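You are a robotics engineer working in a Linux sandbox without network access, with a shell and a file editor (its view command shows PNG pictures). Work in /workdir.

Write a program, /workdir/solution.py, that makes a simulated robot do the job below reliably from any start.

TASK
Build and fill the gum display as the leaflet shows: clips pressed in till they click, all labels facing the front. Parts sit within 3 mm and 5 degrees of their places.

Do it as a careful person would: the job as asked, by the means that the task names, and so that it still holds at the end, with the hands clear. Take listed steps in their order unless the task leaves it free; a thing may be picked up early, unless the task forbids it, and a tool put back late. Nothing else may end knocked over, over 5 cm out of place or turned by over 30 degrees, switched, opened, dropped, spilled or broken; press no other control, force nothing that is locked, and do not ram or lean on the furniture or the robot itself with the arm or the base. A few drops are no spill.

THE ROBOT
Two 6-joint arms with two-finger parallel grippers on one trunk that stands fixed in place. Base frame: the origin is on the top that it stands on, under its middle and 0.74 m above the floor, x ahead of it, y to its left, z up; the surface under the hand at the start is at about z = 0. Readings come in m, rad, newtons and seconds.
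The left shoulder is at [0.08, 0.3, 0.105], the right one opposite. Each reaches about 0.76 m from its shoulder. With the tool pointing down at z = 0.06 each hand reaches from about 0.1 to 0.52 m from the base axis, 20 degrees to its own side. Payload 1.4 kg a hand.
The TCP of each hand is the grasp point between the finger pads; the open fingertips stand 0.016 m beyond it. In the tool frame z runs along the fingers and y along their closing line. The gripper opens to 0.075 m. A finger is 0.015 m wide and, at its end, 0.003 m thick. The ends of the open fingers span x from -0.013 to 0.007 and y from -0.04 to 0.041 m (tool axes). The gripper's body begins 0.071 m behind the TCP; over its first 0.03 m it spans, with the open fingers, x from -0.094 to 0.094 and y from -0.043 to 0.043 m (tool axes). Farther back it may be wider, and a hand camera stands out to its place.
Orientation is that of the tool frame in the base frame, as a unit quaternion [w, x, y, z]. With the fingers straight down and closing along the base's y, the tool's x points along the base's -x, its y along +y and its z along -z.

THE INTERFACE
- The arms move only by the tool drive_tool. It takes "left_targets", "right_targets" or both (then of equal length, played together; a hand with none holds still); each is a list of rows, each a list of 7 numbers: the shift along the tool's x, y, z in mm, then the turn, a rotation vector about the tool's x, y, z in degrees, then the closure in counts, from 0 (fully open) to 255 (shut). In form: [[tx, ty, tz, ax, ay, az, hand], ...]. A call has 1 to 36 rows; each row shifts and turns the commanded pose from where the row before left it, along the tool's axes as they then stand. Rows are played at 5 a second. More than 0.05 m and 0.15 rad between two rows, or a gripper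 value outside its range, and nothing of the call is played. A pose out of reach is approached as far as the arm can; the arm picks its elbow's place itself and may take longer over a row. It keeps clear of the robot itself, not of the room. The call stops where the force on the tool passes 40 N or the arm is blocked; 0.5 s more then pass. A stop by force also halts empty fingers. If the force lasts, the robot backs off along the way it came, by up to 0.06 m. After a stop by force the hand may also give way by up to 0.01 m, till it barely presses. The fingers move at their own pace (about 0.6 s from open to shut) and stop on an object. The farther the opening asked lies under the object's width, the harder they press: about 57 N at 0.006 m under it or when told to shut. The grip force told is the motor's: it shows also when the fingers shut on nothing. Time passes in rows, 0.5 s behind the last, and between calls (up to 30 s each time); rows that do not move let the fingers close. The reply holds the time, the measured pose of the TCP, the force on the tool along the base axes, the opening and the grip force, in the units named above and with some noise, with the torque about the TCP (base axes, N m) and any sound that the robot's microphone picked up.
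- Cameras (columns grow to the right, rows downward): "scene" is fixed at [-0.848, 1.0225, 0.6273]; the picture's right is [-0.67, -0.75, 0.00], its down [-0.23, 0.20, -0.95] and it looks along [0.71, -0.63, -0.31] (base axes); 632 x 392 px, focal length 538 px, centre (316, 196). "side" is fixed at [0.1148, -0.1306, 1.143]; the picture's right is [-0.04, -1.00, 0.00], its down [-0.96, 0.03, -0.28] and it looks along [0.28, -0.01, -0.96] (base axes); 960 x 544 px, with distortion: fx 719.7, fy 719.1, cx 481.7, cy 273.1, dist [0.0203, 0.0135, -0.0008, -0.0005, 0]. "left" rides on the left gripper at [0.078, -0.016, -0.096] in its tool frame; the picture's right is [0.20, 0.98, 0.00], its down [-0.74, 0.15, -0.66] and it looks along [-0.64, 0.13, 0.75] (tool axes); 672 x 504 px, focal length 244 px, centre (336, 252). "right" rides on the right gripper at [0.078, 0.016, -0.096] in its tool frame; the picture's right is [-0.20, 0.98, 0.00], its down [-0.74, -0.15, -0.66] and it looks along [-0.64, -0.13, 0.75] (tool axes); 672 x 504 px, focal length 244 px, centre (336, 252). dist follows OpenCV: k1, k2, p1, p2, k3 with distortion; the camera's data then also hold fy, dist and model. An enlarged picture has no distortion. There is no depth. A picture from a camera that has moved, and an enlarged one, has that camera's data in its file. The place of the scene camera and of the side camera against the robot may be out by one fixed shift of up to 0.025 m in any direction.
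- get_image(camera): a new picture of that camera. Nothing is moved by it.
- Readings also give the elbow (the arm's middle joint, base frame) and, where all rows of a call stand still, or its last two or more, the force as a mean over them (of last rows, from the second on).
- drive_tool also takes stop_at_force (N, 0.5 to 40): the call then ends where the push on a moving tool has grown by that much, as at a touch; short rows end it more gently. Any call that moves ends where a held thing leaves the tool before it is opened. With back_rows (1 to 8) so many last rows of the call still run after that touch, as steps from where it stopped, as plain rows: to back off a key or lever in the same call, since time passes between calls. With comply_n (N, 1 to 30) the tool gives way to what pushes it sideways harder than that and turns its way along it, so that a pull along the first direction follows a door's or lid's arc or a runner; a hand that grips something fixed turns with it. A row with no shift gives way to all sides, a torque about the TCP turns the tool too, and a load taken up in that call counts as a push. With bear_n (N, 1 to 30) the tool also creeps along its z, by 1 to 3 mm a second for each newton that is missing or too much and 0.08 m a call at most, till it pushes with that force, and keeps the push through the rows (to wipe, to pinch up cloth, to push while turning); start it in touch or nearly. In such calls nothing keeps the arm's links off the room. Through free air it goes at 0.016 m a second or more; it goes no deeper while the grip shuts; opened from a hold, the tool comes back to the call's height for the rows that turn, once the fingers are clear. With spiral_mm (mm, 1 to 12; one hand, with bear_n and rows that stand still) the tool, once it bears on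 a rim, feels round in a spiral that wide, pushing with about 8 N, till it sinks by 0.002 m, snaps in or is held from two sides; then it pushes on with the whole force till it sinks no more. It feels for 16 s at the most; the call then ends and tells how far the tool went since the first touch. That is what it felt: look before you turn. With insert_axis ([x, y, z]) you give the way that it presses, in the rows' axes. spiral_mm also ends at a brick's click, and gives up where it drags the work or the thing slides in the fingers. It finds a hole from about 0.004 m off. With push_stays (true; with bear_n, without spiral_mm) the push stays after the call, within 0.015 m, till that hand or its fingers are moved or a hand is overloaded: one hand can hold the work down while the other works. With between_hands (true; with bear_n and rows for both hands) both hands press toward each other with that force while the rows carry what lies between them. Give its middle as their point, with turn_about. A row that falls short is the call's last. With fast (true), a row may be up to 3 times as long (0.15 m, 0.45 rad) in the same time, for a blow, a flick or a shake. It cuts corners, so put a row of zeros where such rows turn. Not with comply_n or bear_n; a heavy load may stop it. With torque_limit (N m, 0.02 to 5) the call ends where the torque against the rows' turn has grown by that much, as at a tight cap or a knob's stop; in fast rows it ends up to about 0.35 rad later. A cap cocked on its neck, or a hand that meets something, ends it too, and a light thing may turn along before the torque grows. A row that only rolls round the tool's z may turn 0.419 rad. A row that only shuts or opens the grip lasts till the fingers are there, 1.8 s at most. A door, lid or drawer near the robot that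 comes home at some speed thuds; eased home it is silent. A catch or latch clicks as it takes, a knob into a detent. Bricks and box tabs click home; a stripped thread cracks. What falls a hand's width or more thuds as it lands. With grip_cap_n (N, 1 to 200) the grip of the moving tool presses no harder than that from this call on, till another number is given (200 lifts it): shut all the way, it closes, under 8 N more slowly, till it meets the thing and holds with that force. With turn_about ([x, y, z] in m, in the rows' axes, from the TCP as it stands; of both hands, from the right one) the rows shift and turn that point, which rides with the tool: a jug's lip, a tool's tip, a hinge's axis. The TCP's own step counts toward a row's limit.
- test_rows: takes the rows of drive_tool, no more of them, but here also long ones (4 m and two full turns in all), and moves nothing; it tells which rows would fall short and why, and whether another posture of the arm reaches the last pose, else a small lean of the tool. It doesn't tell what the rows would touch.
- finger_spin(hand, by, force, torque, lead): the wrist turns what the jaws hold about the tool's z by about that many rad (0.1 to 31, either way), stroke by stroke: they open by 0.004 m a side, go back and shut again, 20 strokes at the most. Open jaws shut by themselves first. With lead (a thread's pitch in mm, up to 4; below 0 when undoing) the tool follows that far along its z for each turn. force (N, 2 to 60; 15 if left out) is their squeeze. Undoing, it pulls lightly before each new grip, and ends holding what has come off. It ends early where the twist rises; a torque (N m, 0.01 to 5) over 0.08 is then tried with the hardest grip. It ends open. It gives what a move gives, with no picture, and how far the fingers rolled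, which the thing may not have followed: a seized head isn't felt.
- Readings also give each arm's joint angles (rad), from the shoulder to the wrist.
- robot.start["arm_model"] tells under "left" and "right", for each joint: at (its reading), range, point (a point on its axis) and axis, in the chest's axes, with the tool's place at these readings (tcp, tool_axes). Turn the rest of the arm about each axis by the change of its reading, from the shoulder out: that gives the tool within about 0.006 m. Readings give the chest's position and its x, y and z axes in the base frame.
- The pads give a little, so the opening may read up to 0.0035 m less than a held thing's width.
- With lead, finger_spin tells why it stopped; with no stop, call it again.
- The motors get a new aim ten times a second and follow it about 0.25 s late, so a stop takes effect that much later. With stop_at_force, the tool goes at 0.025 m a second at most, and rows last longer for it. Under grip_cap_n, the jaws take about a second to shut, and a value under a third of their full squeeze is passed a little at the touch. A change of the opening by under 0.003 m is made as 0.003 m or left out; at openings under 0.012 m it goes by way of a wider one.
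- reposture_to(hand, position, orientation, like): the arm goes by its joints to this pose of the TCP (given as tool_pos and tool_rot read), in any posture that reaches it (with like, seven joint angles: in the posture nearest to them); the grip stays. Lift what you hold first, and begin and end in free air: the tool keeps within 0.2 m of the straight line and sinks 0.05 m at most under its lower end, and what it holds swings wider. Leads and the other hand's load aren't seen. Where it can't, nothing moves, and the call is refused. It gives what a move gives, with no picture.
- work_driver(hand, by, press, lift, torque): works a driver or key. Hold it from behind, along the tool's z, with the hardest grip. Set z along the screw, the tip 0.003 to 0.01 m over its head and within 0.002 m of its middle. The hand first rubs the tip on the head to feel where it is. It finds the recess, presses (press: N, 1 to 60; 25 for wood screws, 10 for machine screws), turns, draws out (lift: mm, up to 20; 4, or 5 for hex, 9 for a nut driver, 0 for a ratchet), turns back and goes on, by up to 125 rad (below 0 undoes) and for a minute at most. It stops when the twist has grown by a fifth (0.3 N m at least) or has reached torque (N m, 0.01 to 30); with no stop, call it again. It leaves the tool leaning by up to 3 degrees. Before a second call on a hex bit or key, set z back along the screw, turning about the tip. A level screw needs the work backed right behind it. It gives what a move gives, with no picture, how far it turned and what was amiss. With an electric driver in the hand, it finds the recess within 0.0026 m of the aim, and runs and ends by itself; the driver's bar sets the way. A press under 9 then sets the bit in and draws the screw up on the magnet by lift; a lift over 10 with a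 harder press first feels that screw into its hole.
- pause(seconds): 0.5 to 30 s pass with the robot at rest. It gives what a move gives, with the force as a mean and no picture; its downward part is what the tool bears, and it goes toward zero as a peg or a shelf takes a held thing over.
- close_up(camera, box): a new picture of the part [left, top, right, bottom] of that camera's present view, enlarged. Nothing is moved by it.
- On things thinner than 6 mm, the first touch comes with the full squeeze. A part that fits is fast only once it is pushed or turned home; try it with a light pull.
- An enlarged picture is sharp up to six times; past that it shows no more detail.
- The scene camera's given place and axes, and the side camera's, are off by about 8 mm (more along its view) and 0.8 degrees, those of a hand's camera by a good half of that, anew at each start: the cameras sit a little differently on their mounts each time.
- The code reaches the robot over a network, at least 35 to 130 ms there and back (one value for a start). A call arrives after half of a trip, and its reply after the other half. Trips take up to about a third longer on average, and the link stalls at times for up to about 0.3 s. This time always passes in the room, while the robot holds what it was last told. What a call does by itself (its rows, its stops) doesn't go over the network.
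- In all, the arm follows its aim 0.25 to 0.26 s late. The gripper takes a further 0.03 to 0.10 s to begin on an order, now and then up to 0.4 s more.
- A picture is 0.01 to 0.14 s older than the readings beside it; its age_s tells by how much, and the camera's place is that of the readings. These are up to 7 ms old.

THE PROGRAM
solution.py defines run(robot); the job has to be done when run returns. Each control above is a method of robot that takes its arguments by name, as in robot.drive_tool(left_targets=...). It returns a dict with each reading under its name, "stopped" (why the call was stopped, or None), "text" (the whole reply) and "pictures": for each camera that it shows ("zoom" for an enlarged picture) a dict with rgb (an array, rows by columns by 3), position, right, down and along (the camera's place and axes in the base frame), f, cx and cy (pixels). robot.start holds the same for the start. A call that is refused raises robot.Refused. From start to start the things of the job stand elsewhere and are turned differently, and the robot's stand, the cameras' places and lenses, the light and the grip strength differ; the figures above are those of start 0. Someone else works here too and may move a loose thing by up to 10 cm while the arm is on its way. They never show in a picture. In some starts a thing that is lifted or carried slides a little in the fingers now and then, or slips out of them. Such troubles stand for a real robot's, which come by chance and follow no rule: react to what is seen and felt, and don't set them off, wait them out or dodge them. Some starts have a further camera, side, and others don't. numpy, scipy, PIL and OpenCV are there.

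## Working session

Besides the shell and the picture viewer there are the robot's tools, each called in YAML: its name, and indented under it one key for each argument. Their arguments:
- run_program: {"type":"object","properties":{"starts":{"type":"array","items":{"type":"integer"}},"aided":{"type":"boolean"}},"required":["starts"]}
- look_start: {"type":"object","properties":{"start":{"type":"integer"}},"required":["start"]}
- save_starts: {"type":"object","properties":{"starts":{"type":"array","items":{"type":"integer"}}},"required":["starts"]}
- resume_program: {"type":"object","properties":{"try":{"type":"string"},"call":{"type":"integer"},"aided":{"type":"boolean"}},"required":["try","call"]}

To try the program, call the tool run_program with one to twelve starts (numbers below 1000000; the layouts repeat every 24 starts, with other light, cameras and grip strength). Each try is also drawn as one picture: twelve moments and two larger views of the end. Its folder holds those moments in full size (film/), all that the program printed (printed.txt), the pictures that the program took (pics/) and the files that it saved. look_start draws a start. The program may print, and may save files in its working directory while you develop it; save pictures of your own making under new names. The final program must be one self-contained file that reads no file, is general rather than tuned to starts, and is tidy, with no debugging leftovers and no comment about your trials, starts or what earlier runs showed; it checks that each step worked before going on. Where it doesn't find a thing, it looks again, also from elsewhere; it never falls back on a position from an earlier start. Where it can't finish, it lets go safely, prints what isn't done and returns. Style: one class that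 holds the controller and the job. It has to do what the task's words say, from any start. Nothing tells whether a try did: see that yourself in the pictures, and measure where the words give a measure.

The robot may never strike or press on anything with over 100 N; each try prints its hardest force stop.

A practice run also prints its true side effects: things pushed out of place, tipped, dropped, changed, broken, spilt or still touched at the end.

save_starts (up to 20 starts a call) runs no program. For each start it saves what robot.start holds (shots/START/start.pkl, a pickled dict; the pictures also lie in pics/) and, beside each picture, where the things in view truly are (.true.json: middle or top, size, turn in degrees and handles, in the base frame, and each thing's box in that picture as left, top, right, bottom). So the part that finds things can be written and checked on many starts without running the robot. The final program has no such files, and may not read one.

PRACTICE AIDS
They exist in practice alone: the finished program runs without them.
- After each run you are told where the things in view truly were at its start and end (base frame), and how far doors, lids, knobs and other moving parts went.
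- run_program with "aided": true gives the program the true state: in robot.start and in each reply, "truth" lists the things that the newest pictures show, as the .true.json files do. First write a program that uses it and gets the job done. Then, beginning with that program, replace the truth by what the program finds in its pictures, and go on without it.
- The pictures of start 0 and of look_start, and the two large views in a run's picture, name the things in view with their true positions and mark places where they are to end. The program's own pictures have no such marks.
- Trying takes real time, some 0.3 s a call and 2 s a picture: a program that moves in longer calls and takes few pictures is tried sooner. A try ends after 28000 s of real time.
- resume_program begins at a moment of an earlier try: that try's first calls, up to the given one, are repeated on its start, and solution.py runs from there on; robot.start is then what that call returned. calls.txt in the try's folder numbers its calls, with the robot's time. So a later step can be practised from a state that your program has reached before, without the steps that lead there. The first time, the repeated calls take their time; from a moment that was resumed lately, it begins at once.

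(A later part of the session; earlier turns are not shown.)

```bash
cd /workdir && ls && wc -l src/* && cat mk.sh
```

```text
arms.pkl
ba.py
basefit.pkl
basefit.py
cal.pkl
cases_base.pkl
cases_divider.pkl
cases_pot.pkl
cases_pot2.pkl
cases_pusher.pkl
cases_rail.pkl
cases_sign.pkl
cases_ticket.pkl
ck.py
data.py
dump.py
dv.py
ed.py
found.pkl
fr.py
grect.py
kin0.py
kinfit.py
mk.sh
mont.py
old
pics
rect.py
rp.py
runs
shots
sim.py
solution.py
src
start0
t1.py
t10.py
t11.py
t12.py
t2.py
t3.py
t4.py
t5.py
t6.py
t7.py
t8.py
t9.py
t_mount.py
tab.py
tr.py
v
worlds
   187 src/a_geo.py
   209 src/b_shapes.py
   266 src/c_vision.py
    77 src/d_cal.py
    29 src/dev.py
    40 src/e1.py
    18 src/e2.py
    18 src/e3.py
   193 src/e_space.py
   128 src/f_grips.py
    85 src/g_find.py
    74 src/h_plan.py
   624 src/i_job.py
    47 src/kin.py
     2 src/r_all.py
     2 src/r_survey.py
    25 src/vis0.py
    20 src/x1.py
    53 src/x2.py
    23 src/x3.py
    86 src/x_exp.py
    74 src/z_dev.py
  2280 total
cat src/a_geo.py src/b_shapes.py src/c_vision.py src/g_find.py src/d_cal.py src/e_space.py src/f_grips.py src/h_plan.py src/i_job.py "$@" > ${OUT:-solution.py}
```

```bash
cd /workdir && cat src/a_geo.py src/b_shapes.py
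```

```text
"""Builds and fills the gum display with two arms, guided by the hand cameras."""

from itertools import product
from types import SimpleNamespace as Record

import cv2
import numpy as np
from scipy.spatial import ConvexHull
from scipy.spatial.distance import cdist
from scipy.spatial.transform import Rotation

MM = 1e-3
DEG = np.pi / 180
X, Y, Z = np.eye(3)


# ---------------------------------------------------------------- poses

def rot(vector):
    """Rotation matrices of rotation vectors, for any leading shape."""
    vector = np.asarray(vector, float)
    return Rotation.from_rotvec(vector.reshape(-1, 3)).as_matrix().reshape(vector.shape + (3,))


def rotvec(R):
    return Rotation.from_matrix(R.reshape(-1, 3, 3)).as_rotvec().reshape(R.shape[:-1])


def pose(R=np.eye(3), p=(0, 0, 0)):
    R, p = np.asarray(R), np.asarray(p)
    T = np.zeros(np.broadcast_shapes(R.shape[:-2], p.shape[:-1]) + (4, 4))
    T[..., :3, :3], T[..., :3, 3], T[..., 3, 3] = R, p, 1
    return T


def shift(p):
    return pose(p=p)


def turn(axis, angle, p=(0, 0, 0)):
    """Poses at p that are turned about the coordinate axis with this number."""
    angle = np.asarray(angle, float)
    i, j = (axis + 1) % 3, (axis + 2) % 3
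    R = np.zeros(angle.shape + (3, 3))
    R[..., axis, axis] = 1
    R[..., i, i] = R[..., j, j] = np.cos(angle)
    R[..., j, i] = np.sin(angle)
    R[..., i, j] = -R[..., j, i]
    return pose(R, p)


def inv(T):
    R = np.swapaxes(T[..., :3, :3], -1, -2)
    return pose(R, -(R @ T[..., :3, 3:])[..., 0])


def apply(T, points):
    """Points carried by one pose, or by each of many."""
    if T.ndim == 2:
        return np.asarray(points) @ T[:3, :3].T + T[:3, 3]
    return points @ np.swapaxes(T[..., :3, :3], -1, -2) + T[..., None, :3, 3]


def norm(v):
    return np.linalg.norm(v, axis=-1)


def unit(v):
    return v / np.maximum(norm(v), 1e-12)[..., None]


def dot(a, b):
    return (a * b).sum(-1)


def stacked(records, name):
    return np.array([getattr(record, name) for record in records])


def gap(A, B, point=(0, 0, 0)):
    """Shift of a body's point and the body's turn that lead from pose B to pose A."""
    moved = ((A - B) @ np.append(point, 1))[..., :3]
    return np.concatenate([moved, rotvec(A[..., :3, :3] @ np.swapaxes(B[..., :3, :3], -1, -2))], -1)


def nudge(T, step, point=(0, 0, 0)):
    """The inverse of gap: pose T, turned about its point and shifted."""
    centre = apply(T, point)
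    return pose(rot(step[..., 3:]), centre + step[..., :3]) @ shift(-centre) @ T


def spread(shifts, turns, axes=np.eye(3)):
    """Covariance of a pose from its deviations (mm, degrees) along the given axes."""
    root = np.kron(np.eye(2), axes) * np.r_[np.ones(3) * shifts * MM, np.ones(3) * turns * DEG]
    return root @ root.T


# ---------------------------------------------------------------- the arms

SIDE = {"left": 1.0, "right": -1.0}
OTHER = {"left": "right", "right": "left"}
UPPER_ARM = 0.264
FOREARM = np.array([0.245, 0, 0.06])
WRIST_LINK = 0.074
SHOULDER_OUT = 0.02
WRIST_TO_TCP = np.array([0.044, 0, 0.1663])
JOINT_LOW = np.array([-2.5, -1.53, 0.3, -1.535, -1.535, -2.059])
JOINT_HIGH = np.array([2.5, 2.05, 3.05, 1.535, 1.535, 2.059])
JOINT_STIFFNESS = np.array([80.0, 80, 80, 10, 10, 10])
FULL_OPENING = 0.075
FINGER_TIP = 0.0157
POINT_DOWN = turn(1, np.pi)


def arm_root(hand):
    """The pose of an arm's first joint, as the readings have it."""
    return shift([0.06, 0.3 * SIDE[hand], 0.105])


def links(root, q):
    """Frames of the upper arm, the forearm, the wrist link and the tool."""
    upper = root @ turn(2, q[..., 0]) @ turn(1, q[..., 1], SHOULDER_OUT * X)
    fore = upper @ turn(1, q[..., 2] - np.pi / 2, UPPER_ARM * Z)
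    wrist = fore @ turn(1, q[..., 3] - np.pi / 2, FOREARM)
    tool = wrist @ turn(0, -q[..., 4], -WRIST_LINK * Z) @ POINT_DOWN @ turn(2, q[..., 5])
    return upper, fore, wrist, tool @ shift(WRIST_TO_TCP)


def forward(root, q):
    return links(root, q)[3]


def inverse(root, T):
    """Joint angles, elbow up, of tool poses; NaN where the arm is too short."""
    T = inv(root) @ T
    R = T[..., :3, :3]
    wrist = T[..., :3, 3] - R @ WRIST_TO_TCP
    yaw = np.arctan2(wrist[..., 1], wrist[..., 0])
    c, s = np.cos(yaw)[..., None], np.sin(yaw)[..., None]
    ahead, across = c * R[..., 0, :] + s * R[..., 1, :], c * R[..., 1, :] - s * R[..., 0, :]
    pitch = np.arctan2(-ahead[..., 2], -R[..., 2, 2])
    out = np.hypot(wrist[..., 0], wrist[..., 1]) - SHOULDER_OUT + WRIST_LINK * np.sin(pitch)
    up = wrist[..., 2] + WRIST_LINK * np.cos(pitch)
    fore = norm(FOREARM)
    cosine = (out ** 2 + up ** 2 - UPPER_ARM ** 2 - fore ** 2) / (2 * UPPER_ARM * fore)
    bend = np.arccos(np.where(abs(cosine) <= 1, cosine, np.nan))
    shoulder = np.arctan2(out, up) - np.arctan2(fore * np.sin(bend), UPPER_ARM + fore * cosine)
    elbow = bend + np.arctan2(FOREARM[2], FOREARM[0])
    return np.stack([yaw, shoulder, elbow, pitch + np.pi - shoulder - elbow,
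                     -np.arcsin(across[..., 2].clip(-1, 1)),
                     np.arctan2(across[..., 0], across[..., 1])], -1)


def slack(q):
    """How far the joints are from their nearest limit; negative where out of reach."""
    return np.nan_to_num(np.minimum(q - JOINT_LOW, JOINT_HIGH - q).min(-1), nan=-1.0)


def jacobian(root, q, point=(0, 0, 0)):
    return gap(forward(root, q + 1e-5 * np.eye(6)), forward(root, q), point).T / 1e-5


def lean_per_newton(root, q, point):
    """How far the soft joints' aim must lie beyond a posture to press a point of the tool down with 1 N."""
    rise = (forward(root, q[..., None, :] + 1e-5 * np.eye(6)) - forward(root, q[..., None, :]))[..., 2, :] / 1e-5
    return -(dot(rise[..., :3], point[..., None, :]) + rise[..., 3]) / JOINT_STIFFNESS


def weight_torques(q):
    """Rough torques (N m) of the arm's own weight at its joints."""
    fore, pitch = q[..., 1] + q[..., 2] - np.pi / 2, q[..., 1:4].sum(-1) - np.pi
    torques = np.zeros(q.shape)
    torques[..., 4] = -0.5 * np.cos(pitch) * np.sin(q[..., 4])
    torques[..., 3] = 0.2 * np.cos(pitch) - (0.95 + 0.5 * np.cos(q[..., 4])) * np.sin(pitch)
    torques[..., 2] = torques[..., 3] + 4.5 * np.cos(fore) + 1.3 * np.sin(fore)
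    torques[..., 1] = torques[..., 2] + 7.6 * np.sin(q[..., 1])
    return torques


def nominal_mount(hand):
    """Pose of a hand's camera in its tool frame, as the readings have it."""
    side = SIDE[hand]
    along = unit(np.array([-0.643, 0.1325 * side, 0.7544]))
    right = unit(np.cross(along, Z))
    return pose(np.c_[right, np.cross(along, right), along], [0.078, -0.016 * side, -0.096])


# ---------------------------------------------------------------- shapes (built in mm)

def block(xs, ys, zs):
    return np.array(list(product(xs, ys, zs)), float)


def slab(length, width, low, high, x=0.0, y=0.0):
    return block((x - length / 2, x + length / 2), (y - width / 2, y + width / 2), (low, high))


FOOT_HEIGHT = 4.8


def foot(length, width, chamfer=1.2):
    return np.r_[slab(length, width, chamfer, FOOT_HEIGHT), slab(length - 2 * chamfer, width - 2 * chamfer, 0, 0)[::2]]


def lathe(profile, sides=36):
    angles = np.arange(sides) * 2 * np.pi / sides
    return np.array([[r * np.cos(a), r * np.sin(a), z] for r, z in profile for a in angles])


def edge_samples(a, b, normals, spans, outward, kind, step, lift=(0, 0, 0)):
    """Rows of: point, tangent, two face normals, two face spans, outward, probe point, kind."""
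    a, b = np.asarray(a, float), np.asarray(b, float)
    count = max(1, round(norm(b - a) / step))
    points = a + np.outer((np.arange(count) + 0.5) / count, b - a)
    fixed = np.r_[unit(b - a), np.ravel(normals), np.ravel(spans) * MM, unit(np.asarray(outward, float))]
    return np.c_[points * MM, np.tile(fixed, (count, 1)), (points + lift) * MM, np.full(count, kind)]


PLAIN, TINTED, BORDER, FLOOR = range(4)


def solid_edges(vertices, kind, step):
    """Edge samples of a convex solid."""
    hull = ConvexHull(vertices)
    rows = []
    for i, (corners, neighbours) in enumerate(zip(hull.simplices, hull.neighbors)):
        for k, j in enumerate(neighbours):
            faces = hull.equations[[i, j]]
            a, b = vertices[np.delete(corners, k)]
            if j < i or faces[0, :3] @ faces[1, :3] > 0.9999 or norm(b - a) < 0.7 * step:
                continue
            along, spans = unit(b - a), []
            for face in faces:
                reach = vertices[abs(vertices @ face[:3] + face[3]) < 0.05] - a
                reach -= np.outer(reach @ along, along)
                spans.append(reach[norm(reach).argmax()])
            rows.append(edge_samples(a, b, faces[:, :3], spans, faces[:, :3].sum(0), kind, step))
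    return rows


def print_edge(a, b, normal, outward, step=3):
    """Edge samples of the border of a printed patch."""
    wide = 20 * np.asarray(outward, float)
    return edge_samples(a, b, [normal, normal], [wide, wide], outward, BORDER, step, 0.5 * normal)


def hole_edges(x, y, length, width, top, depth, floor=True):
    rows = []
    for normal, along, reach, half in ((X, Y, length, width), (Y, X, width, length)):
        for wall in (normal, -normal):
            middle = np.array([x, y, top]) - wall * reach / 2
            a, b = middle - along * (half / 2 - 1), middle + along * (half / 2 - 1)
            down = -depth * Z
            rows.append(edge_samples(a, b, [Z, wall], [-20 * wall, down], -wall, BORDER, 4))
            if floor:
                rows.append(edge_samples(a + down, b + down, [Z, wall], [10 * wall, -down], wall,
                                         FLOOR, 4, 3 * wall - down))
    return rows


def half_spaces(vertices):
    return np.unique(ConvexHull(vertices).equations.round(6), axis=0) * [1, 1, 1, MM]


def make_shape(tinted, plain=(), marks=(), step=3):
    """A union of convex solids; the tinted ones have the colour that the thing is known by."""
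    solids = [*tinted, *plain]
    rows = list(marks)
    for k, solid in enumerate(solids):
        rows += solid_edges(solid, TINTED if k < len(tinted) else PLAIN, step)
    corners = np.concatenate(solids) * MM
    centre = (corners.min(0) + corners.max(0)) / 2
    return Record(edges=np.concatenate(rows), hulls=[half_spaces(s) for s in solids],
                  solids=[s * MM for s in solids], tinted=len(tinted), corners=corners, centre=centre,
                  radius=norm(corners - centre).max())


BASE_TOP = 14.0
POCKET_DEPTH = 4.7
SOCKET_TOP = 38.0
SOCKET_Y = 92.0
POST_X = (-66.0, 66.0)
LANE_X = {"mint": -66.0, "strawberry": 0.0, "lemon": 66.0}
DIVIDER_X = (-99.0, -33.0, 33.0, 99.0)
DIVIDER_Y, PUSHER_Y, RAIL_Y, TICKET_Y = 10.0, 59.0, -62.0, -90.0
POT_Y = (19.75, -30.75)
POT_RADIUS = 23.2
LABEL_Z = (24.0, 55.2)
LABEL_HALF_ANGLE = 65.3 * DEG


def base_shape():
    pockets = [(x, DIVIDER_Y, 14, 120) for x in DIVIDER_X] + [(0, RAIL_Y, 212, 14)]
    pockets += [(x, *rest) for x in LANE_X.values() for rest in ((PUSHER_Y, 30, 24), (TICKET_Y, 48, 14))]
    marks = [row for x, y, length, width in pockets
             for row in hole_edges(x, y, length + 1.1, width + 1.1, BASE_TOP, POCKET_DEPTH)]
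    marks += [row for x in POST_X for row in hole_edges(x, SOCKET_Y, 10.8, 10.8, SOCKET_TOP, 20, False)]
    sockets = [slab(18.8, 18.8, BASE_TOP, SOCKET_TOP, x, SOCKET_Y) for x in POST_X]
    return make_shape([slab(236, 212, 0, BASE_TOP), *sockets], marks=marks, step=4)


def divider_shape():
    radius = 7.8
    blade = np.array([[side * (60 - radius + radius * np.cos(a)), y, 40 - radius + radius * np.sin(a)]
                      for side in (-1, 1) for y in (-1.3, 1.3) for a in np.linspace(0, np.pi / 2, 5)])
    return make_shape([foot(120, 14), np.r_[blade, block((-60, 60), (-1.3, 1.3), [FOOT_HEIGHT])]])


def rail_shape():
    return make_shape([foot(212, 14), slab(212, 2.5, FOOT_HEIGHT, 26)])


def ticket_shape():
    return make_shape([foot(48, 14), slab(47.7, 3.4, FOOT_HEIGHT, 31, 0, 0.9)], step=2)


def pusher_shape():
    coil = lathe([(8, -7), (8, 7)], 16)[:, [2, 0, 1]] + 13 * Z
    return make_shape([foot(30, 24), slab(29.7, 2.4, FOOT_HEIGHT, 58, 0, -10.8)], [coil], step=2)


def radial(angle):
    """Level directions at these angles from the front."""
    return np.stack([np.sin(angle), -np.cos(angle), 0 * angle], -1)


def pot_shape():
    marks, across = [], np.linspace(-1, 1, 15)
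    for middle in (0, np.pi):
        out = radial(middle + across * LABEL_HALF_ANGLE)
        low = POT_RADIUS * out + np.outer(LABEL_Z[0] + 2 * np.sin(np.pi * across), Z)
        high = POT_RADIUS * out + LABEL_Z[1] * Z
        marks += [print_edge(low[k], high[k], out[k], across[k] * np.cross(Z, out[k]), 1.5) for k in (0, -1)]
        marks += [print_edge(line[k], line[k + 1], unit(out[k] + out[k + 1]), way)
                  for k in range(14) for line, way in ((low, -Z), (high, Z))]
    lid = lathe([(22.5, 59.7), (22.5, 75.3), (22.3, 75.8), (21.8, 76)])
    body = lathe([(20.2, 0), (21.7, 0.4), (22.8, 1.5), (POT_RADIUS, 3), (POT_RADIUS, 55.7), (22, 59.7)])
    return make_shape([lid], [body], marks)


def sign_shape():
    posts = [slab(10, 10, 0, 112, x) for x in POST_X]
    xs = np.linspace(-95, 95, 41)
    wave = np.c_[xs, np.full(41, -2.0), 123.2 - 3.3 * np.sin(xs * 2 * np.pi / 95)]
    marks = [print_edge(a, b, -Y, -Z) for a, b in zip(wave, wave[1:])]
    return make_shape([slab(190, 0.4, 112, 170, 0, -1.8)], [slab(190, 3.6, 112, 170, 0, 0.2), *posts], marks)


def leaflet_shape():
    board = apply(turn(0, 55 * DEG, 3 * Z), block((-210, 210), (0, 297), (-3, 0)))
    return make_shape([board, block((-210, 210), (0, 150), (0, 3))], step=10)


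FINGER_SECTIONS = ((15.7, 5.0, -6.7, 0, 2.85, 2.0), (-11.8, 6.4, -27.7, 0, 6.6, 5.0),
                   (-31.7, 6.2, -47.2, 1.8, 15.0, 12.0), (-51, 7.4, -92, 3.4, 27, 20), (-62, 7.5, -95, 3.6, 27, 20))


def finger_solids(opening, count=4):
    """Both fingers from their sections: z, the two ends in x, the inner face, the outer at each end."""
    solids = []
    for side in (1, -1):
        rings = [np.array([[x0, inner, z], [x1, inner, z], [x0, y0, z], [x1, y1, z]]) + Y * opening / MM / 2
                 for z, x0, x1, inner, y0, y1 in FINGER_SECTIONS[:count + 1]]
        solids += [np.r_[a, b] * [1, side, 1] for a, b in zip(rings, rings[1:])]
    return solids


def fingers_shape(opening):
    shape = make_shape(finger_solids(opening, 2), step=1)
    height, slope = shape.edges[:, 2], shape.edges[:, 5]
    shape.edges, shape.centre = shape.edges[(height > -0.03) & ((abs(slope) > 0.1) | (height > 0))], np.zeros(3)
    return shape


def gripper_solids(opening):
    reach = max(44, opening / MM / 2 + 28)
    solids = [*finger_solids(opening), block((8, -95), (-reach, reach), (-62, -71)),
              block((8, -95), (-44, 44), (-71, -88)), block((-15, -73), (-29, 29), (-88, -200))]
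    return [solid * MM for solid in solids]


def rest_poses(shape):
    """The ways in which a shape can lie on the table, with its centre over the origin."""
    weight = np.average([solid.mean(0) for solid in shape.solids], 0, [ConvexHull(s).volume for s in shape.solids])
    planes, poses = half_spaces(shape.corners / MM), []
    for plane in planes:
        normal = plane[:3]
        beneath = weight - normal * (normal @ weight + plane[3])
        along = unit(X - normal * normal[0]) if abs(normal[0]) < 0.9 else Z
        R = np.array([along, np.cross(along, normal), -normal])
        ring = beneath + 2.5 * MM * np.r_[R[:2], -R[:2]]
        if (ring @ planes[:, :3].T + planes[:, 3]).max() < 1e-6:
            poses.append(pose(R, [*-(R @ shape.centre)[:2], -plane[3]]))
    return poses
```

```bash
cd /workdir && cat src/c_vision.py src/g_find.py src/d_cal.py
```

```text
# ---------------------------------------------------------------- vision

def project(view, points):
    """Pixels of points that are given in the camera's frame."""
    return points[..., :2] / np.maximum(points[..., 2:], 1e-3) * view.focal + view.centre


def rays(view, pixels):
    """Directions, in the view's outer frame, in which pixels look."""
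    flat = (np.asarray(pixels, float) - view.centre) / view.focal
    return np.concatenate([flat, np.ones(flat.shape[:-1] + (1,))], -1) @ view.pose[:3, :3].T


def on_level(view, pixels, height):
    ray, eye = rays(view, pixels), view.pose[:3, 3]
    return eye + ray * (height - eye[2]) / np.minimum(ray[..., 2:], -1e-3)


def in_picture(view, pixels, border=3):
    return ((pixels > border) & (pixels < np.array(view.rgb.shape[1::-1]) - 1 - border)).all(-1)


def sample(image, pixels):
    grid = pixels.reshape(len(pixels), -1, 2).astype(np.float32)
    values = cv2.remap(image, grid, None, cv2.INTER_LINEAR, borderMode=cv2.BORDER_REPLICATE)
    return values.reshape(pixels.shape[:-1] + image.shape[2:])


def blur(image, sigma):
    if sigma > 4 and min(image.shape[:2]) > 16:
        small = cv2.resize(image, None, fx=0.5, fy=0.5, interpolation=cv2.INTER_AREA)
        return cv2.resize(blur(small, sigma / 2), image.shape[1::-1])
    return cv2.GaussianBlur(image, (0, 0), sigma)


def paint(view, solids):
    """Marks the pixels that convex solids cover, with a margin round them."""
    mask, near = np.zeros(view.rgb.shape[:2], np.uint8), 0.01
    for solid in solids:
        points = apply(inv(view.pose), solid)
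        front, back = points[points[:, 2] > near], points[points[:, 2] <= near]
        if len(front):
            share = (front[:, None, 2:] - near) / (front[:, None, 2:] - back[:, 2:])
            cuts = (front[:, None] + share * (back - front[:, None])).reshape(-1, 3)
            pixels = project(view, np.r_[front, cuts]).clip(-2e4, 2e4)
            cv2.fillConvexPoly(mask, cv2.convexHull(pixels.round().astype(np.int32)), 1)
    return cv2.dilate(mask, np.ones((2 * round(view.focal / 75) + 1,) * 2))


def behind(hull, eye, points, grow=-1e-4):
    """Whether a convex solid lies between the eye and each point."""
    start = hull[:, :3] @ eye + hull[:, 3] - grow
    rate = (points - eye) @ hull[:, :3].T
    cross = -start / np.where(abs(rate) < 1e-12, 1e-12, rate)
    return np.where(rate <= -1e-12, cross, 0).max(1) < np.where(rate > -1e-12, cross, 1).min(1).clip(max=1)


def tones(view):
    """Lightness, redness and blueness of each pixel against the table's colour."""
    ratio = np.log((blur(np.float32(view.rgb), 0.7) / np.float32(view.table) + 0.06) / 1.06)
    red, green, blue = cv2.split(ratio)
    return (red + green + blue) / 3, red - green, blue - green


def above(value, level, width):
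    return np.clip((value - level) / width + 0.5, 0, 1)


def colour_map(view, colour):
    """How much each pixel looks like the named colour, from 0 to 255."""
    if colour in view.maps:
        return view.maps[colour]
    light, red, blue = tones(view)
    rules = {
        "other": lambda: 1 - above(-abs(blue - red / 2), -0.09, 0.05) * above(-abs(red), -0.09, 0.05)
        * above(light, -0.5, 0.2),
        "white": lambda: above(blue - red / 2 + 0.2 * light.clip(0, 0.3), 0.065, 0.07)
        * above(light, -0.55, 0.2) * above(-abs(red), -0.2, 0.1),
        "grey": lambda: above(blue - red / 2, 0.14, 0.08) * above(-abs(red + 0.08), -0.14, 0.08)
        * above(-light, 0.1, 0.15) * above(light, -0.85, 0.2),
        "dark": lambda: above(-light, 0.6, 1.2),
        "black": lambda: above(-light, 0.72, 0.35) * above(-abs(red + 0.05), -0.22, 0.1),
        "teal": lambda: above(-red, 0.4, 0.3) * above(-abs(blue - 0.22), -0.22, 0.1),
        "pale teal": lambda: above(-red, 0.2, 0.12) * above(blue, 0.0, 0.1),
        "mint": lambda: above(-red, 0.35, 0.3) * above(-blue, 0.0, 0.1),
        "strawberry": lambda: above(red, 0.22, 0.2) * above(blue, 0.12, 0.1),
        "lemon": lambda: above(-blue - red, 0.33, 0.3) * above(red, -0.15, 0.1),
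        "brown": lambda: above(red, 0.14, 0.1) * above(-blue, 0.06, 0.1) * above(blue + red, -0.25, 0.15),
    }
    view.maps[colour] = np.uint8(255 * rules[colour]())
    return view.maps[colour]


def outline(shape, T, view, blockers):
    """The edge samples of a shape at pose T that a view shows, with their pixels and normals."""
    to_camera = inv(view.pose) @ T
    eye = inv(to_camera)[:3, 3]
    edges = shape.edges
    facing = [dot(edges[:, k:k + 3], eye - edges[:, :3]) > 0 for k in (6, 9)]
    kind = edges[:, 24]
    rim = (facing[0] ^ facing[1]) & (kind != FLOOR)
    sharp = (dot(edges[:, 6:9], edges[:, 9:12]) < 0.8) | (kind == BORDER)
    seen = apply(to_camera, edges[:, :3])
    pixels = project(view, seen)
    keep = (rim | facing[0] & facing[1] & sharp) & (seen[:, 2] > 0.02) & in_picture(view, pixels)
    for hull in shape.hulls + [hull @ T for hull in blockers]:
        keep[keep] = ~behind(hull, eye, edges[keep, 21:24])
    edges, pixels, rim, kind, depth = edges[keep], pixels[keep], rim[keep], kind[keep], seen[keep, 2]

    def moved(vectors):
        return project(view, apply(to_camera, edges[:, :3] + vectors)) - pixels

    along = moved(1e-4 * edges[:, 3:6])
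    normals = unit(along)[:, ::-1] * [1, -1]
    normals *= np.where(dot(normals, moved(1e-4 * edges[:, 18:21])) < 0, -1, 1)[:, None]
    narrow = np.any([front[keep] & (abs(dot(normals, moved(edges[:, k:k + 3]))) < 2.5)
                     for front, k in zip(facing, (12, 15))], 0)
    signed = rim & (kind == TINTED)
    beyond = eye + 3 * rays(view, pixels + 2 * normals) @ T[:3, :3]
    for hull in shape.hulls[:shape.tinted]:
        signed[signed] = ~behind(hull, eye, beyond[signed])
    keep = (rim | ~narrow) & (norm(along) * depth > 0.25e-4 * view.focal)
    return Record(points=edges[keep, :3], pixels=pixels[keep], normals=normals[keep], rim=rim[keep],
                  signed=(signed | (kind >= BORDER))[keep], view=view)


def thinned(lines, count):
    pick = np.linspace(0, len(lines.points) - 1, min(count, len(lines.points))).astype(int)
    return Record(**{k: v if k == "view" else v[pick] for k, v in vars(lines).items()})


def line_jacobian(lines, T, centre):
    """How far each edge sample moves along its normal (pixels) as the pose is nudged."""
    view = lines.view
    points = apply(T, lines.points)
    seen = apply(inv(view.pose), points)
    slope = np.c_[lines.normals, -dot(lines.normals, seen[:, :2]) / seen[:, 2]] * view.focal / seen[:, 2:]
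    slope = slope @ view.pose[:3, :3].T
    return np.c_[slope, np.cross(points - apply(T, centre), slope)]


def with_edges(view, colour):
    """A copy of a view with what fits need: its contrasts, its thin edges and the slope of a colour's map."""
    mix = np.array([[0.33, 0.34, 0.33], [0.9, -0.9, 0], [-0.6, -0.6, 1.2]]) / view.table
    image = blur(cv2.transform(np.float32(view.rgb), mix), 0.7)
    dx, dy = cv2.Sobel(image, -1, 1, 0) / 8, cv2.Sobel(image, -1, 0, 1) / 8
    total = np.ones((1, 3), np.float32)
    cosine, sine = cv2.transform(dx * dx - dy * dy, total), cv2.transform(2 * dx * dy, total)
    power, angle = cv2.cartToPolar(cosine, sine)
    gx, gy = cv2.polarToCart(np.sqrt(power) * 4000, angle / 2)
    ridge = cv2.Canny(gx.astype(np.int16), gy.astype(np.int16), 24, 24, L2gradient=True) > 0
    weight = ridge / (power + (0.008 + 0.014 * image[..., 0].clip(0, 1)) ** 2)
    slopes = [cv2.Sobel(colour_map(view, colour), cv2.CV_32F, k, 1 - k, scale=1 / 8 / 255) for k in (1, 0)]
    return Record(**vars(view), contrast=image, field=cv2.merge([cosine * weight, sine * weight, *slopes]))


def search(shape, guess, prior, view, blockers, rng):
    """Coarse-to-fine random search for the pose whose edges agree best with the picture."""
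    root = np.linalg.cholesky(prior)
    steps = 1.3 * rng.standard_normal((900, 6))
    steps[0] = 0
    best, sigma = guess, None
    while sigma is None or sigma > 0.9:
        lines = thinned(outline(shape, best, view, blockers), 160)
        if len(lines.points) < 6:
            break
        J = line_jacobian(lines, best, shape.centre) @ root
        motion = J.T @ J / len(J)
        if sigma is None:
            sigma = np.clip(np.sqrt(np.trace(motion)) / 3, 1.6, 14)
        else:
            jitter = np.linalg.cholesky(np.linalg.inv(motion / sigma ** 2 + 6 * np.eye(6)))
            noise = rng.standard_normal((16 * len(steps), 6)) @ jitter.T
            steps = np.r_[steps, np.repeat(steps, 16, 0) + noise * rng.uniform(0.3, 1.5, (len(noise), 1))]
        poses = nudge(guess, steps @ root.T, shape.centre)
        pixels = project(view, apply(inv(view.pose) @ poses, lines.points))
        low = np.maximum(pixels.min((0, 1)) - 3 * sigma, 0).astype(int)
        high = np.minimum(pixels.max((0, 1)) + 3 * sigma + 2, 1e4).astype(int)
        patch = np.tanh(blur(view.field[low[1]:high[1], low[0]:high[0]], sigma) * np.float32(2.5 * sigma))
        nx, ny = lines.normals.T
        wanted = np.c_[nx * nx - ny * ny, 2 * nx * ny, -1.5 * lines.normals * lines.signed[:, None]]
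        agreement = np.einsum("hnc,nc->hn", sample(patch, pixels - low), wanted.astype(np.float32))
        score = (agreement * in_picture(view, pixels, 0)).mean(1) - 0.004 * dot(steps, steps)
        order = np.argsort(-score)[:20]
        steps, best = steps[order], poses[order[0]]
        sigma /= 1.35
    return best


def nearest_edges(lines, reach):
    """Offset along each normal to the likeliest edge nearby, and how clear that edge is."""
    offsets = np.arange(-reach - 1.5, reach + 1.51, 0.5)
    across = lines.pixels[:, None] + lines.normals[:, None] * offsets[:, None]
    along = (lines.normals[:, ::-1] * [1, -1])[:, None]
    profile = sum(sample(lines.view.contrast, across + k * along) for k in (-1.5, 0, 1.5)) / 3
    slope = norm(profile[:, 2:] - profile[:, :-2])
    before, middle, after, offsets = slope[:, :-2], slope[:, 1:-1], slope[:, 2:], offsets[2:-2]
    floor = 0.006 + 0.012 * profile[..., 0].mean(1, keepdims=True).clip(0, 1)
    clarity = ((middle >= before) & (middle >= after)) * middle ** 2 / (middle ** 2 + floor ** 2)
    pick = np.arange(len(slope)), (clarity * middle ** 0.3 * np.exp(-(offsets / reach) ** 2)).argmax(1)
    bend = np.minimum(before[pick] - 2 * middle[pick] + after[pick], -1e-9)
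    return offsets[pick[1]] + (0.25 * (before[pick] - after[pick]) / bend).clip(-0.3, 0.3), clarity[pick]


def refine(shape, start, guess, prior, view, blockers):
    """Robust least-squares fit of a shape's edges, held to the guess by the prior."""
    T, stiffness = start, np.linalg.inv(prior)
    for reach in (4, 3, 2.5, 2, 2):
        lines = outline(shape, T, view, blockers)
        if len(lines.points) < 12:
            return Record(pose=guess, quality=0.0, covariance=prior)
        J = line_jacobian(lines, T, shape.centre)
        offset, clarity = nearest_edges(lines, reach)
        scale = np.maximum(reach / 2.5, 0.3 * MM * norm(J[:, :3]))
        pull, step = stiffness @ gap(guess, T, shape.centre), np.zeros(6)
        for _ in range(5):
            weight = clarity / (1 + ((offset - J @ step) / scale) ** 2) ** 2 / scale ** 2
            information = J.T @ (J * weight[:, None]) + stiffness
            step = np.linalg.solve(information, J.T @ (weight * offset) + pull)
        T = nudge(T, step, shape.centre)
    quality = np.mean(clarity * np.exp(-0.5 * ((offset - J @ step) / scale) ** 2))
    return Record(pose=T, quality=quality, covariance=np.linalg.inv(information))


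def label_turn(T, view, colour, blockers):
    """The turn of a pot about its axis that brings its two labels to where the picture has their colour."""
    angles, turns = np.arange(0, 360, 3) * DEG, np.arange(-90, 90, 1.5) * DEG
    eye, normals = apply(inv(T), view.pose[:3, 3]), np.tile(radial(angles), (9, 1))
    points = (POT_RADIUS * normals + np.outer(np.linspace(*LABEL_Z, 11)[1:-1].repeat(len(angles)), Z)) * MM
    pixels = project(view, apply(inv(view.pose) @ T, points))
    weights = (dot(normals, unit(eye - points)) - 0.05).clip(0) * in_picture(view, pixels)
    for hull in blockers:
        weights *= ~behind(hull @ T, eye, points)
    evidence = (weights * (sample(colour_map(view, colour), pixels) / 255 - 0.3)).reshape(9, -1).sum(0)
    labelled = above(np.cos(2 * (angles - turns[:, None])), np.cos(2 * LABEL_HALF_ANGLE), 0.3)
    return turn(2, turns[np.argmax(labelled @ evidence - 0.2 * turns ** 2)])


def table_colour(views):
    """The yellowest of the colours that fill much of the table in these pictures."""
    logs = []
    for view in views:
        grid = np.mgrid[0:view.rgb.shape[1]:8, 0:view.rgb.shape[0] * 2 // 3:8].reshape(2, -1).T
        x, y, _ = on_level(view, grid, 0).T
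        column, row = grid[(x > 0.05) & (x < 0.5) & (abs(y) < 0.55)].T
        logs.append(np.log(blur(np.float32(view.rgb), 1.5)[row, column] + 1))
    logs = np.concatenate(logs)
    logs = logs[logs[:, 1] > np.median(logs[:, 1]) - 0.4]
    hues = logs[:, ::2] - logs[:, 1:2]
    seeds = hues[::max(1, len(hues) // 250)]
    near = cdist(seeds, hues) < 0.025
    common = near.sum(1) > 0.4 * near.sum(1).max()
    hue = seeds[np.where(common, seeds[:, 0] - seeds[:, 1], -9).argmax()]
    for _ in range(8):
        near = norm(hues - hue) < 0.035
        hue = hues[near].mean(0)
    return np.exp(np.median(logs[near], 0)) - 1


def exposed(table, rgb):
    """The table's colour at the exposure of this picture."""
    ratio = np.log((blur(np.float32(rgb), 1.5)[::4, ::4].reshape(-1, 3) + 1) / (table + 1))
    alike = (np.ptp(ratio, axis=1) < 0.05) & (abs(ratio[:, 1]) < 0.5)
    return table * np.exp(np.percentile(ratio[alike, 1], 55)) if alike.mean() > 0.03 else table


def level_grid(centre, counts, cell):
    steps = [np.arange(-count, count + 1) * cell for count in counts]
    return centre + np.stack(np.meshgrid(*steps, 0, indexing="ij"), -1)[:, :, 0]


def from_above(view, colour, grid):
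    """For each point of a grid: how much it has the colour, how much it is not bare table, and if it shows."""
    seen = apply(inv(view.pose), grid)
    pixels = project(view, seen)
    tint, other = (sample(colour_map(view, name), pixels) / 255 for name in (colour, "other"))
    not_robot = (tint > 0.5) & (colour in LANE_X)
    shown = in_picture(view, pixels) & (seen[..., 2] > 0.02) & (sample(view.covered, pixels) <= not_robot)
    return np.float32([tint, np.maximum(tint, 0.4 * other), shown]) * shown


def spots(kind, views, centre, reach):
    """Places, the likeliest first, where the views agree on a patch of this kind's colour."""
    cell = kind.shape.radius / 7
    middle = np.concatenate(kind.shape.solids[:kind.shape.tinted]).mean(0)
    found, distinct = [], []
    for height in np.unique((apply(kind.rests, middle[None])[:, 0, 2] / cell / 3).round()) * cell * 3:
        grid = level_grid(centre + height * Z, np.ceil(np.divide(reach, cell)), cell)
        tint, other, shown = sum(from_above(view, kind.colour, grid) for view in views)
        peak = blur(tint / (shown + 0.1 * len(views)), 1.5) - blur(other, 6) / (blur(shown, 6) + 0.01)
        tops = (peak == cv2.dilate(peak, np.ones((5, 5)))) & (peak > -0.1) & (tint > 0.2 * shown)
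        found += zip(peak[tops], grid[tops])
    for _, spot in sorted(found, key=lambda item: -item[0]):
        if all(norm((spot - other)[:2]) > 2.5 * cell for other in distinct):
            distinct.append(spot)
    return distinct


def silhouettes(shape, poses, eye, spot, cell, size):
    """For each pose, a shape's tinted part, its plain part and a ring round both, as cast on a level grid."""
    ray = [apply(poses, solid) - eye for solid in shape.solids]
    flat = [eye - spot + r * (spot[2] - eye[2]) / np.minimum(r[..., 2:], -0.01) for r in ray]
    corners = [(2 * points[..., 1::-1] / cell + size).astype(np.int32) for points in flat]
    drawn = np.zeros((len(poses), 2 * size, 2 * size, 2), np.uint8)
    for k, far_to_near in enumerate(np.argsort([-norm(r.mean(1)) for r in ray], 0).T.tolist()):
        for number in far_to_near:
            cv2.fillConvexPoly(drawn[k], cv2.convexHull(corners[number][k]), (255 * (number < shape.tinted), 255))
    inside, whole = cv2.split(cv2.resize(np.concatenate(drawn), None, fx=0.5, fy=0.5, interpolation=cv2.INTER_AREA))
    ring = cv2.dilate(whole, np.ones((5, 5))) - whole
    return (np.float32([inside, whole - inside, ring]).reshape(3, len(poses), -1) / 255) ** 2


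def match(kind, views, spot):
    """How well each resting pose's silhouette fits near a spot (up to 1), and where it fits best."""
    cell, half, slide = kind.shape.radius / 12, 18, 7
    size, poses = 2 * half + 1, shift(spot * [1, 1, 0]) @ kind.rests
    grid = level_grid(spot, [half + slide] * 2, cell)
    eyes = np.array([view.pose[:3, 3] for view in views])
    sharpness = (eyes[:, 2] - spot[2]).clip(1e-3) / norm(eyes - spot) ** 2
    patches = np.array([from_above(view, kind.colour, grid) for view in views])
    evidence, area, doubt = 0, 0, 1e-6
    for k in np.argsort(-sharpness * patches[:, 2, half:-half, half:-half].sum((1, 2)))[:6]:
        inside, plain, ring = silhouettes(kind.shape, poses, eyes[k], spot, cell, size)
        windows = np.lib.stride_tricks.sliding_window_view(patches[k], (size, size), (1, 2))
        tint, other, shown = windows.reshape(3, -1, size * size).swapaxes(1, 2)
        seen, clutter = inside @ shown, ring @ (other + 0.5 * (1 - shown)) / (ring.sum(1)[:, None] + 1)
        bare = plain @ (shown - other / 0.4).clip(0) / ((plain + 0.5 * inside).sum(1)[:, None] + 1)
        evidence += sharpness[k] * (inside @ tint - seen * (1.2 * clutter + 0.6 * bare))
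        area += sharpness[k] * seen
        doubt = max(doubt, 0.2 * sharpness[k] * inside.sum(1).max())
    score = evidence / (area + doubt)
    return score.max(1), shift(level_grid(np.zeros(3), [slide] * 2, cell).reshape(-1, 3)[score.argmax(1)]) @ poses


def print_ahead(sign, view):
    """Above zero if a view shows the sign's print on its front or its blank side behind; below zero if the reverse."""
    plate = apply(sign.pose, block(range(-80, 81, 8), [0], range(128, 169, 5)) * MM)
    tint, _, shown = from_above(view, sign.kind.colour, plate[:, None])
    eye = (view.pose[:3, 3] - plate.mean(0)) @ sign.pose[:3, :3]
    return (tint - 0.25 * shown).mean() * -eye[1] / norm(eye) ** 3


def likeliest(scores, poses, count):
    """The best of these poses that differ clearly in how they are turned."""
    chosen = []
    for k in np.argsort(-scores):
        if len(chosen) < count and all(norm(gap(poses[k], other)[3:]) > 0.6 for other in chosen):
            chosen.append(poses[k])
    return chosen


# ---------------------------------------------------------------- the arms' own errors

# Deviations to expect of the joints' offsets, their sag per N m, the wrist's play, and the root's place and tilt.
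# An arm's errors are in these units; six more tell how its camera's seat differs from its first fit.
ERROR_SPREAD = np.r_[np.array([0.7, 0.7, 0.7, 2.5, 2, 2.5, 0.03, 0.03, 0.1, 0.15, 0.08]) * DEG,
                     [15 * MM] * 3, 0.4 * DEG, DEG]
ERROR_COUNT = len(ERROR_SPREAD) + 6
USUAL_SAG = np.array([0.03, 0.02, 0.22, 0.2]) * DEG
USUAL_PLAY = 0.16 * DEG


def true_joints(errors, q):
    """Where the joints really stand at these readings."""
    values = errors[..., None, :-6] * ERROR_SPREAD
    torque = weight_torques(np.atleast_2d(q))[..., 1:5]
    true = q + values[..., :6]
    true[..., 1:5] += (values[..., 6:10] + USUAL_SAG) * (torque - [2, 4, 0, 0])
    true[..., 3:5] += (values[..., 10:11] + USUAL_PLAY) * np.tanh(torque[..., 2:] / 0.1)
    return true if q.ndim > 1 else true[..., 0, :]


def read_joints(errors, true):
    """The readings at which the joints really stand like this."""
    q = true
    for _ in range(3):
        q = q + true - true_joints(errors, q)
    return q


def true_root(hand, errors):
    values = errors[..., 11:16] * ERROR_SPREAD[11:]
    return arm_root(hand) @ turn(0, values[..., 3], values[..., :3]) @ turn(1, values[..., 4])


def true_mount(arm, errors):
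    return inv(nudge(arm.fingers.pose, errors[..., -6:] @ arm.fingers.root.T)) @ nominal_mount(arm.hand)


def calibrate(arms, sightings, base):
    """Fits each arm's errors and the base's pose to all sightings of the base; returns that pose.

    In front of its shoulder, each TCP is taken to be within a few millimetres of its reading.
    """
    def misfit(x):
        parts = [x[:, 3:]]
        for (hand, arm), errors in zip(arms.items(), np.split(x[:, 3:], 2, 1)):
            root, own = true_root(hand, errors)[:, None], [s for s in sightings if s.hand == hand]
            ahead = shift([(reach, 0.25 * SIDE[hand], 0.05) for reach in (0.25, 0.45)]) @ POINT_DOWN
            wrong = (forward(root, true_joints(errors, inverse(arm_root(hand), ahead))) - ahead)[..., :3, 3]
            parts.append(wrong.reshape(len(x), -1) / (3 * MM))
            if own:
                q, seen, weights = (stacked(own, name) for name in ("q", "seen", "weights"))
                found = forward(root, true_joints(errors, q)) @ true_mount(arm, errors)[:, None] @ seen
                wrong = gap(found, (base @ turn(2, x[:, 2] * DEG, x[:, :3] * [MM, MM, 0]))[:, None])
                wrong = (weights @ wrong[..., None])[..., 0]
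                parts.append((wrong / np.sqrt(1 + dot(wrong, wrong)[0, :, None] / tolerance)).reshape(len(x), -1))
        return np.concatenate(parts, 1)

    x = np.concatenate([np.zeros(3), *(arm.errors for arm in arms.values())])
    for tolerance in (1e3, 100, 30, 15, 15):
        rows = misfit(x + 1e-3 * np.eye(len(x) + 1, len(x), -1))
        x -= np.linalg.lstsq((rows[1:] - rows[0]).T / 1e-3, rows[0], rcond=None)[0]
    for arm, errors in zip(arms.values(), np.split(x[3:], 2)):
        arm.errors, arm.root, arm.mount = errors, true_root(arm.hand, errors), true_mount(arm, errors)
    return base @ turn(2, x[2] * DEG, x[:3] * [MM, MM, 0])


def sighting(view, fit, centre):
    """A fit of the base, kept in the camera's frame and weighted by how far it can be trusted."""
    lever = np.eye(6)
    lever[:3, 3:] = np.cross(fit.pose[:3, :3] @ centre, np.eye(3)).T
    J = jacobian(arm_root(view.hand), view.q, apply(inv(view.tool), fit.pose[:3, 3]))
    covariance = 4 * lever @ fit.covariance @ lever.T + (0.07 * DEG) ** 2 * J @ J.T + spread(0.3, 0.05)
    return Record(hand=view.hand, q=view.q, seen=inv(view.pose) @ fit.pose,
                  weights=np.linalg.inv(np.linalg.cholesky(covariance)))
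```

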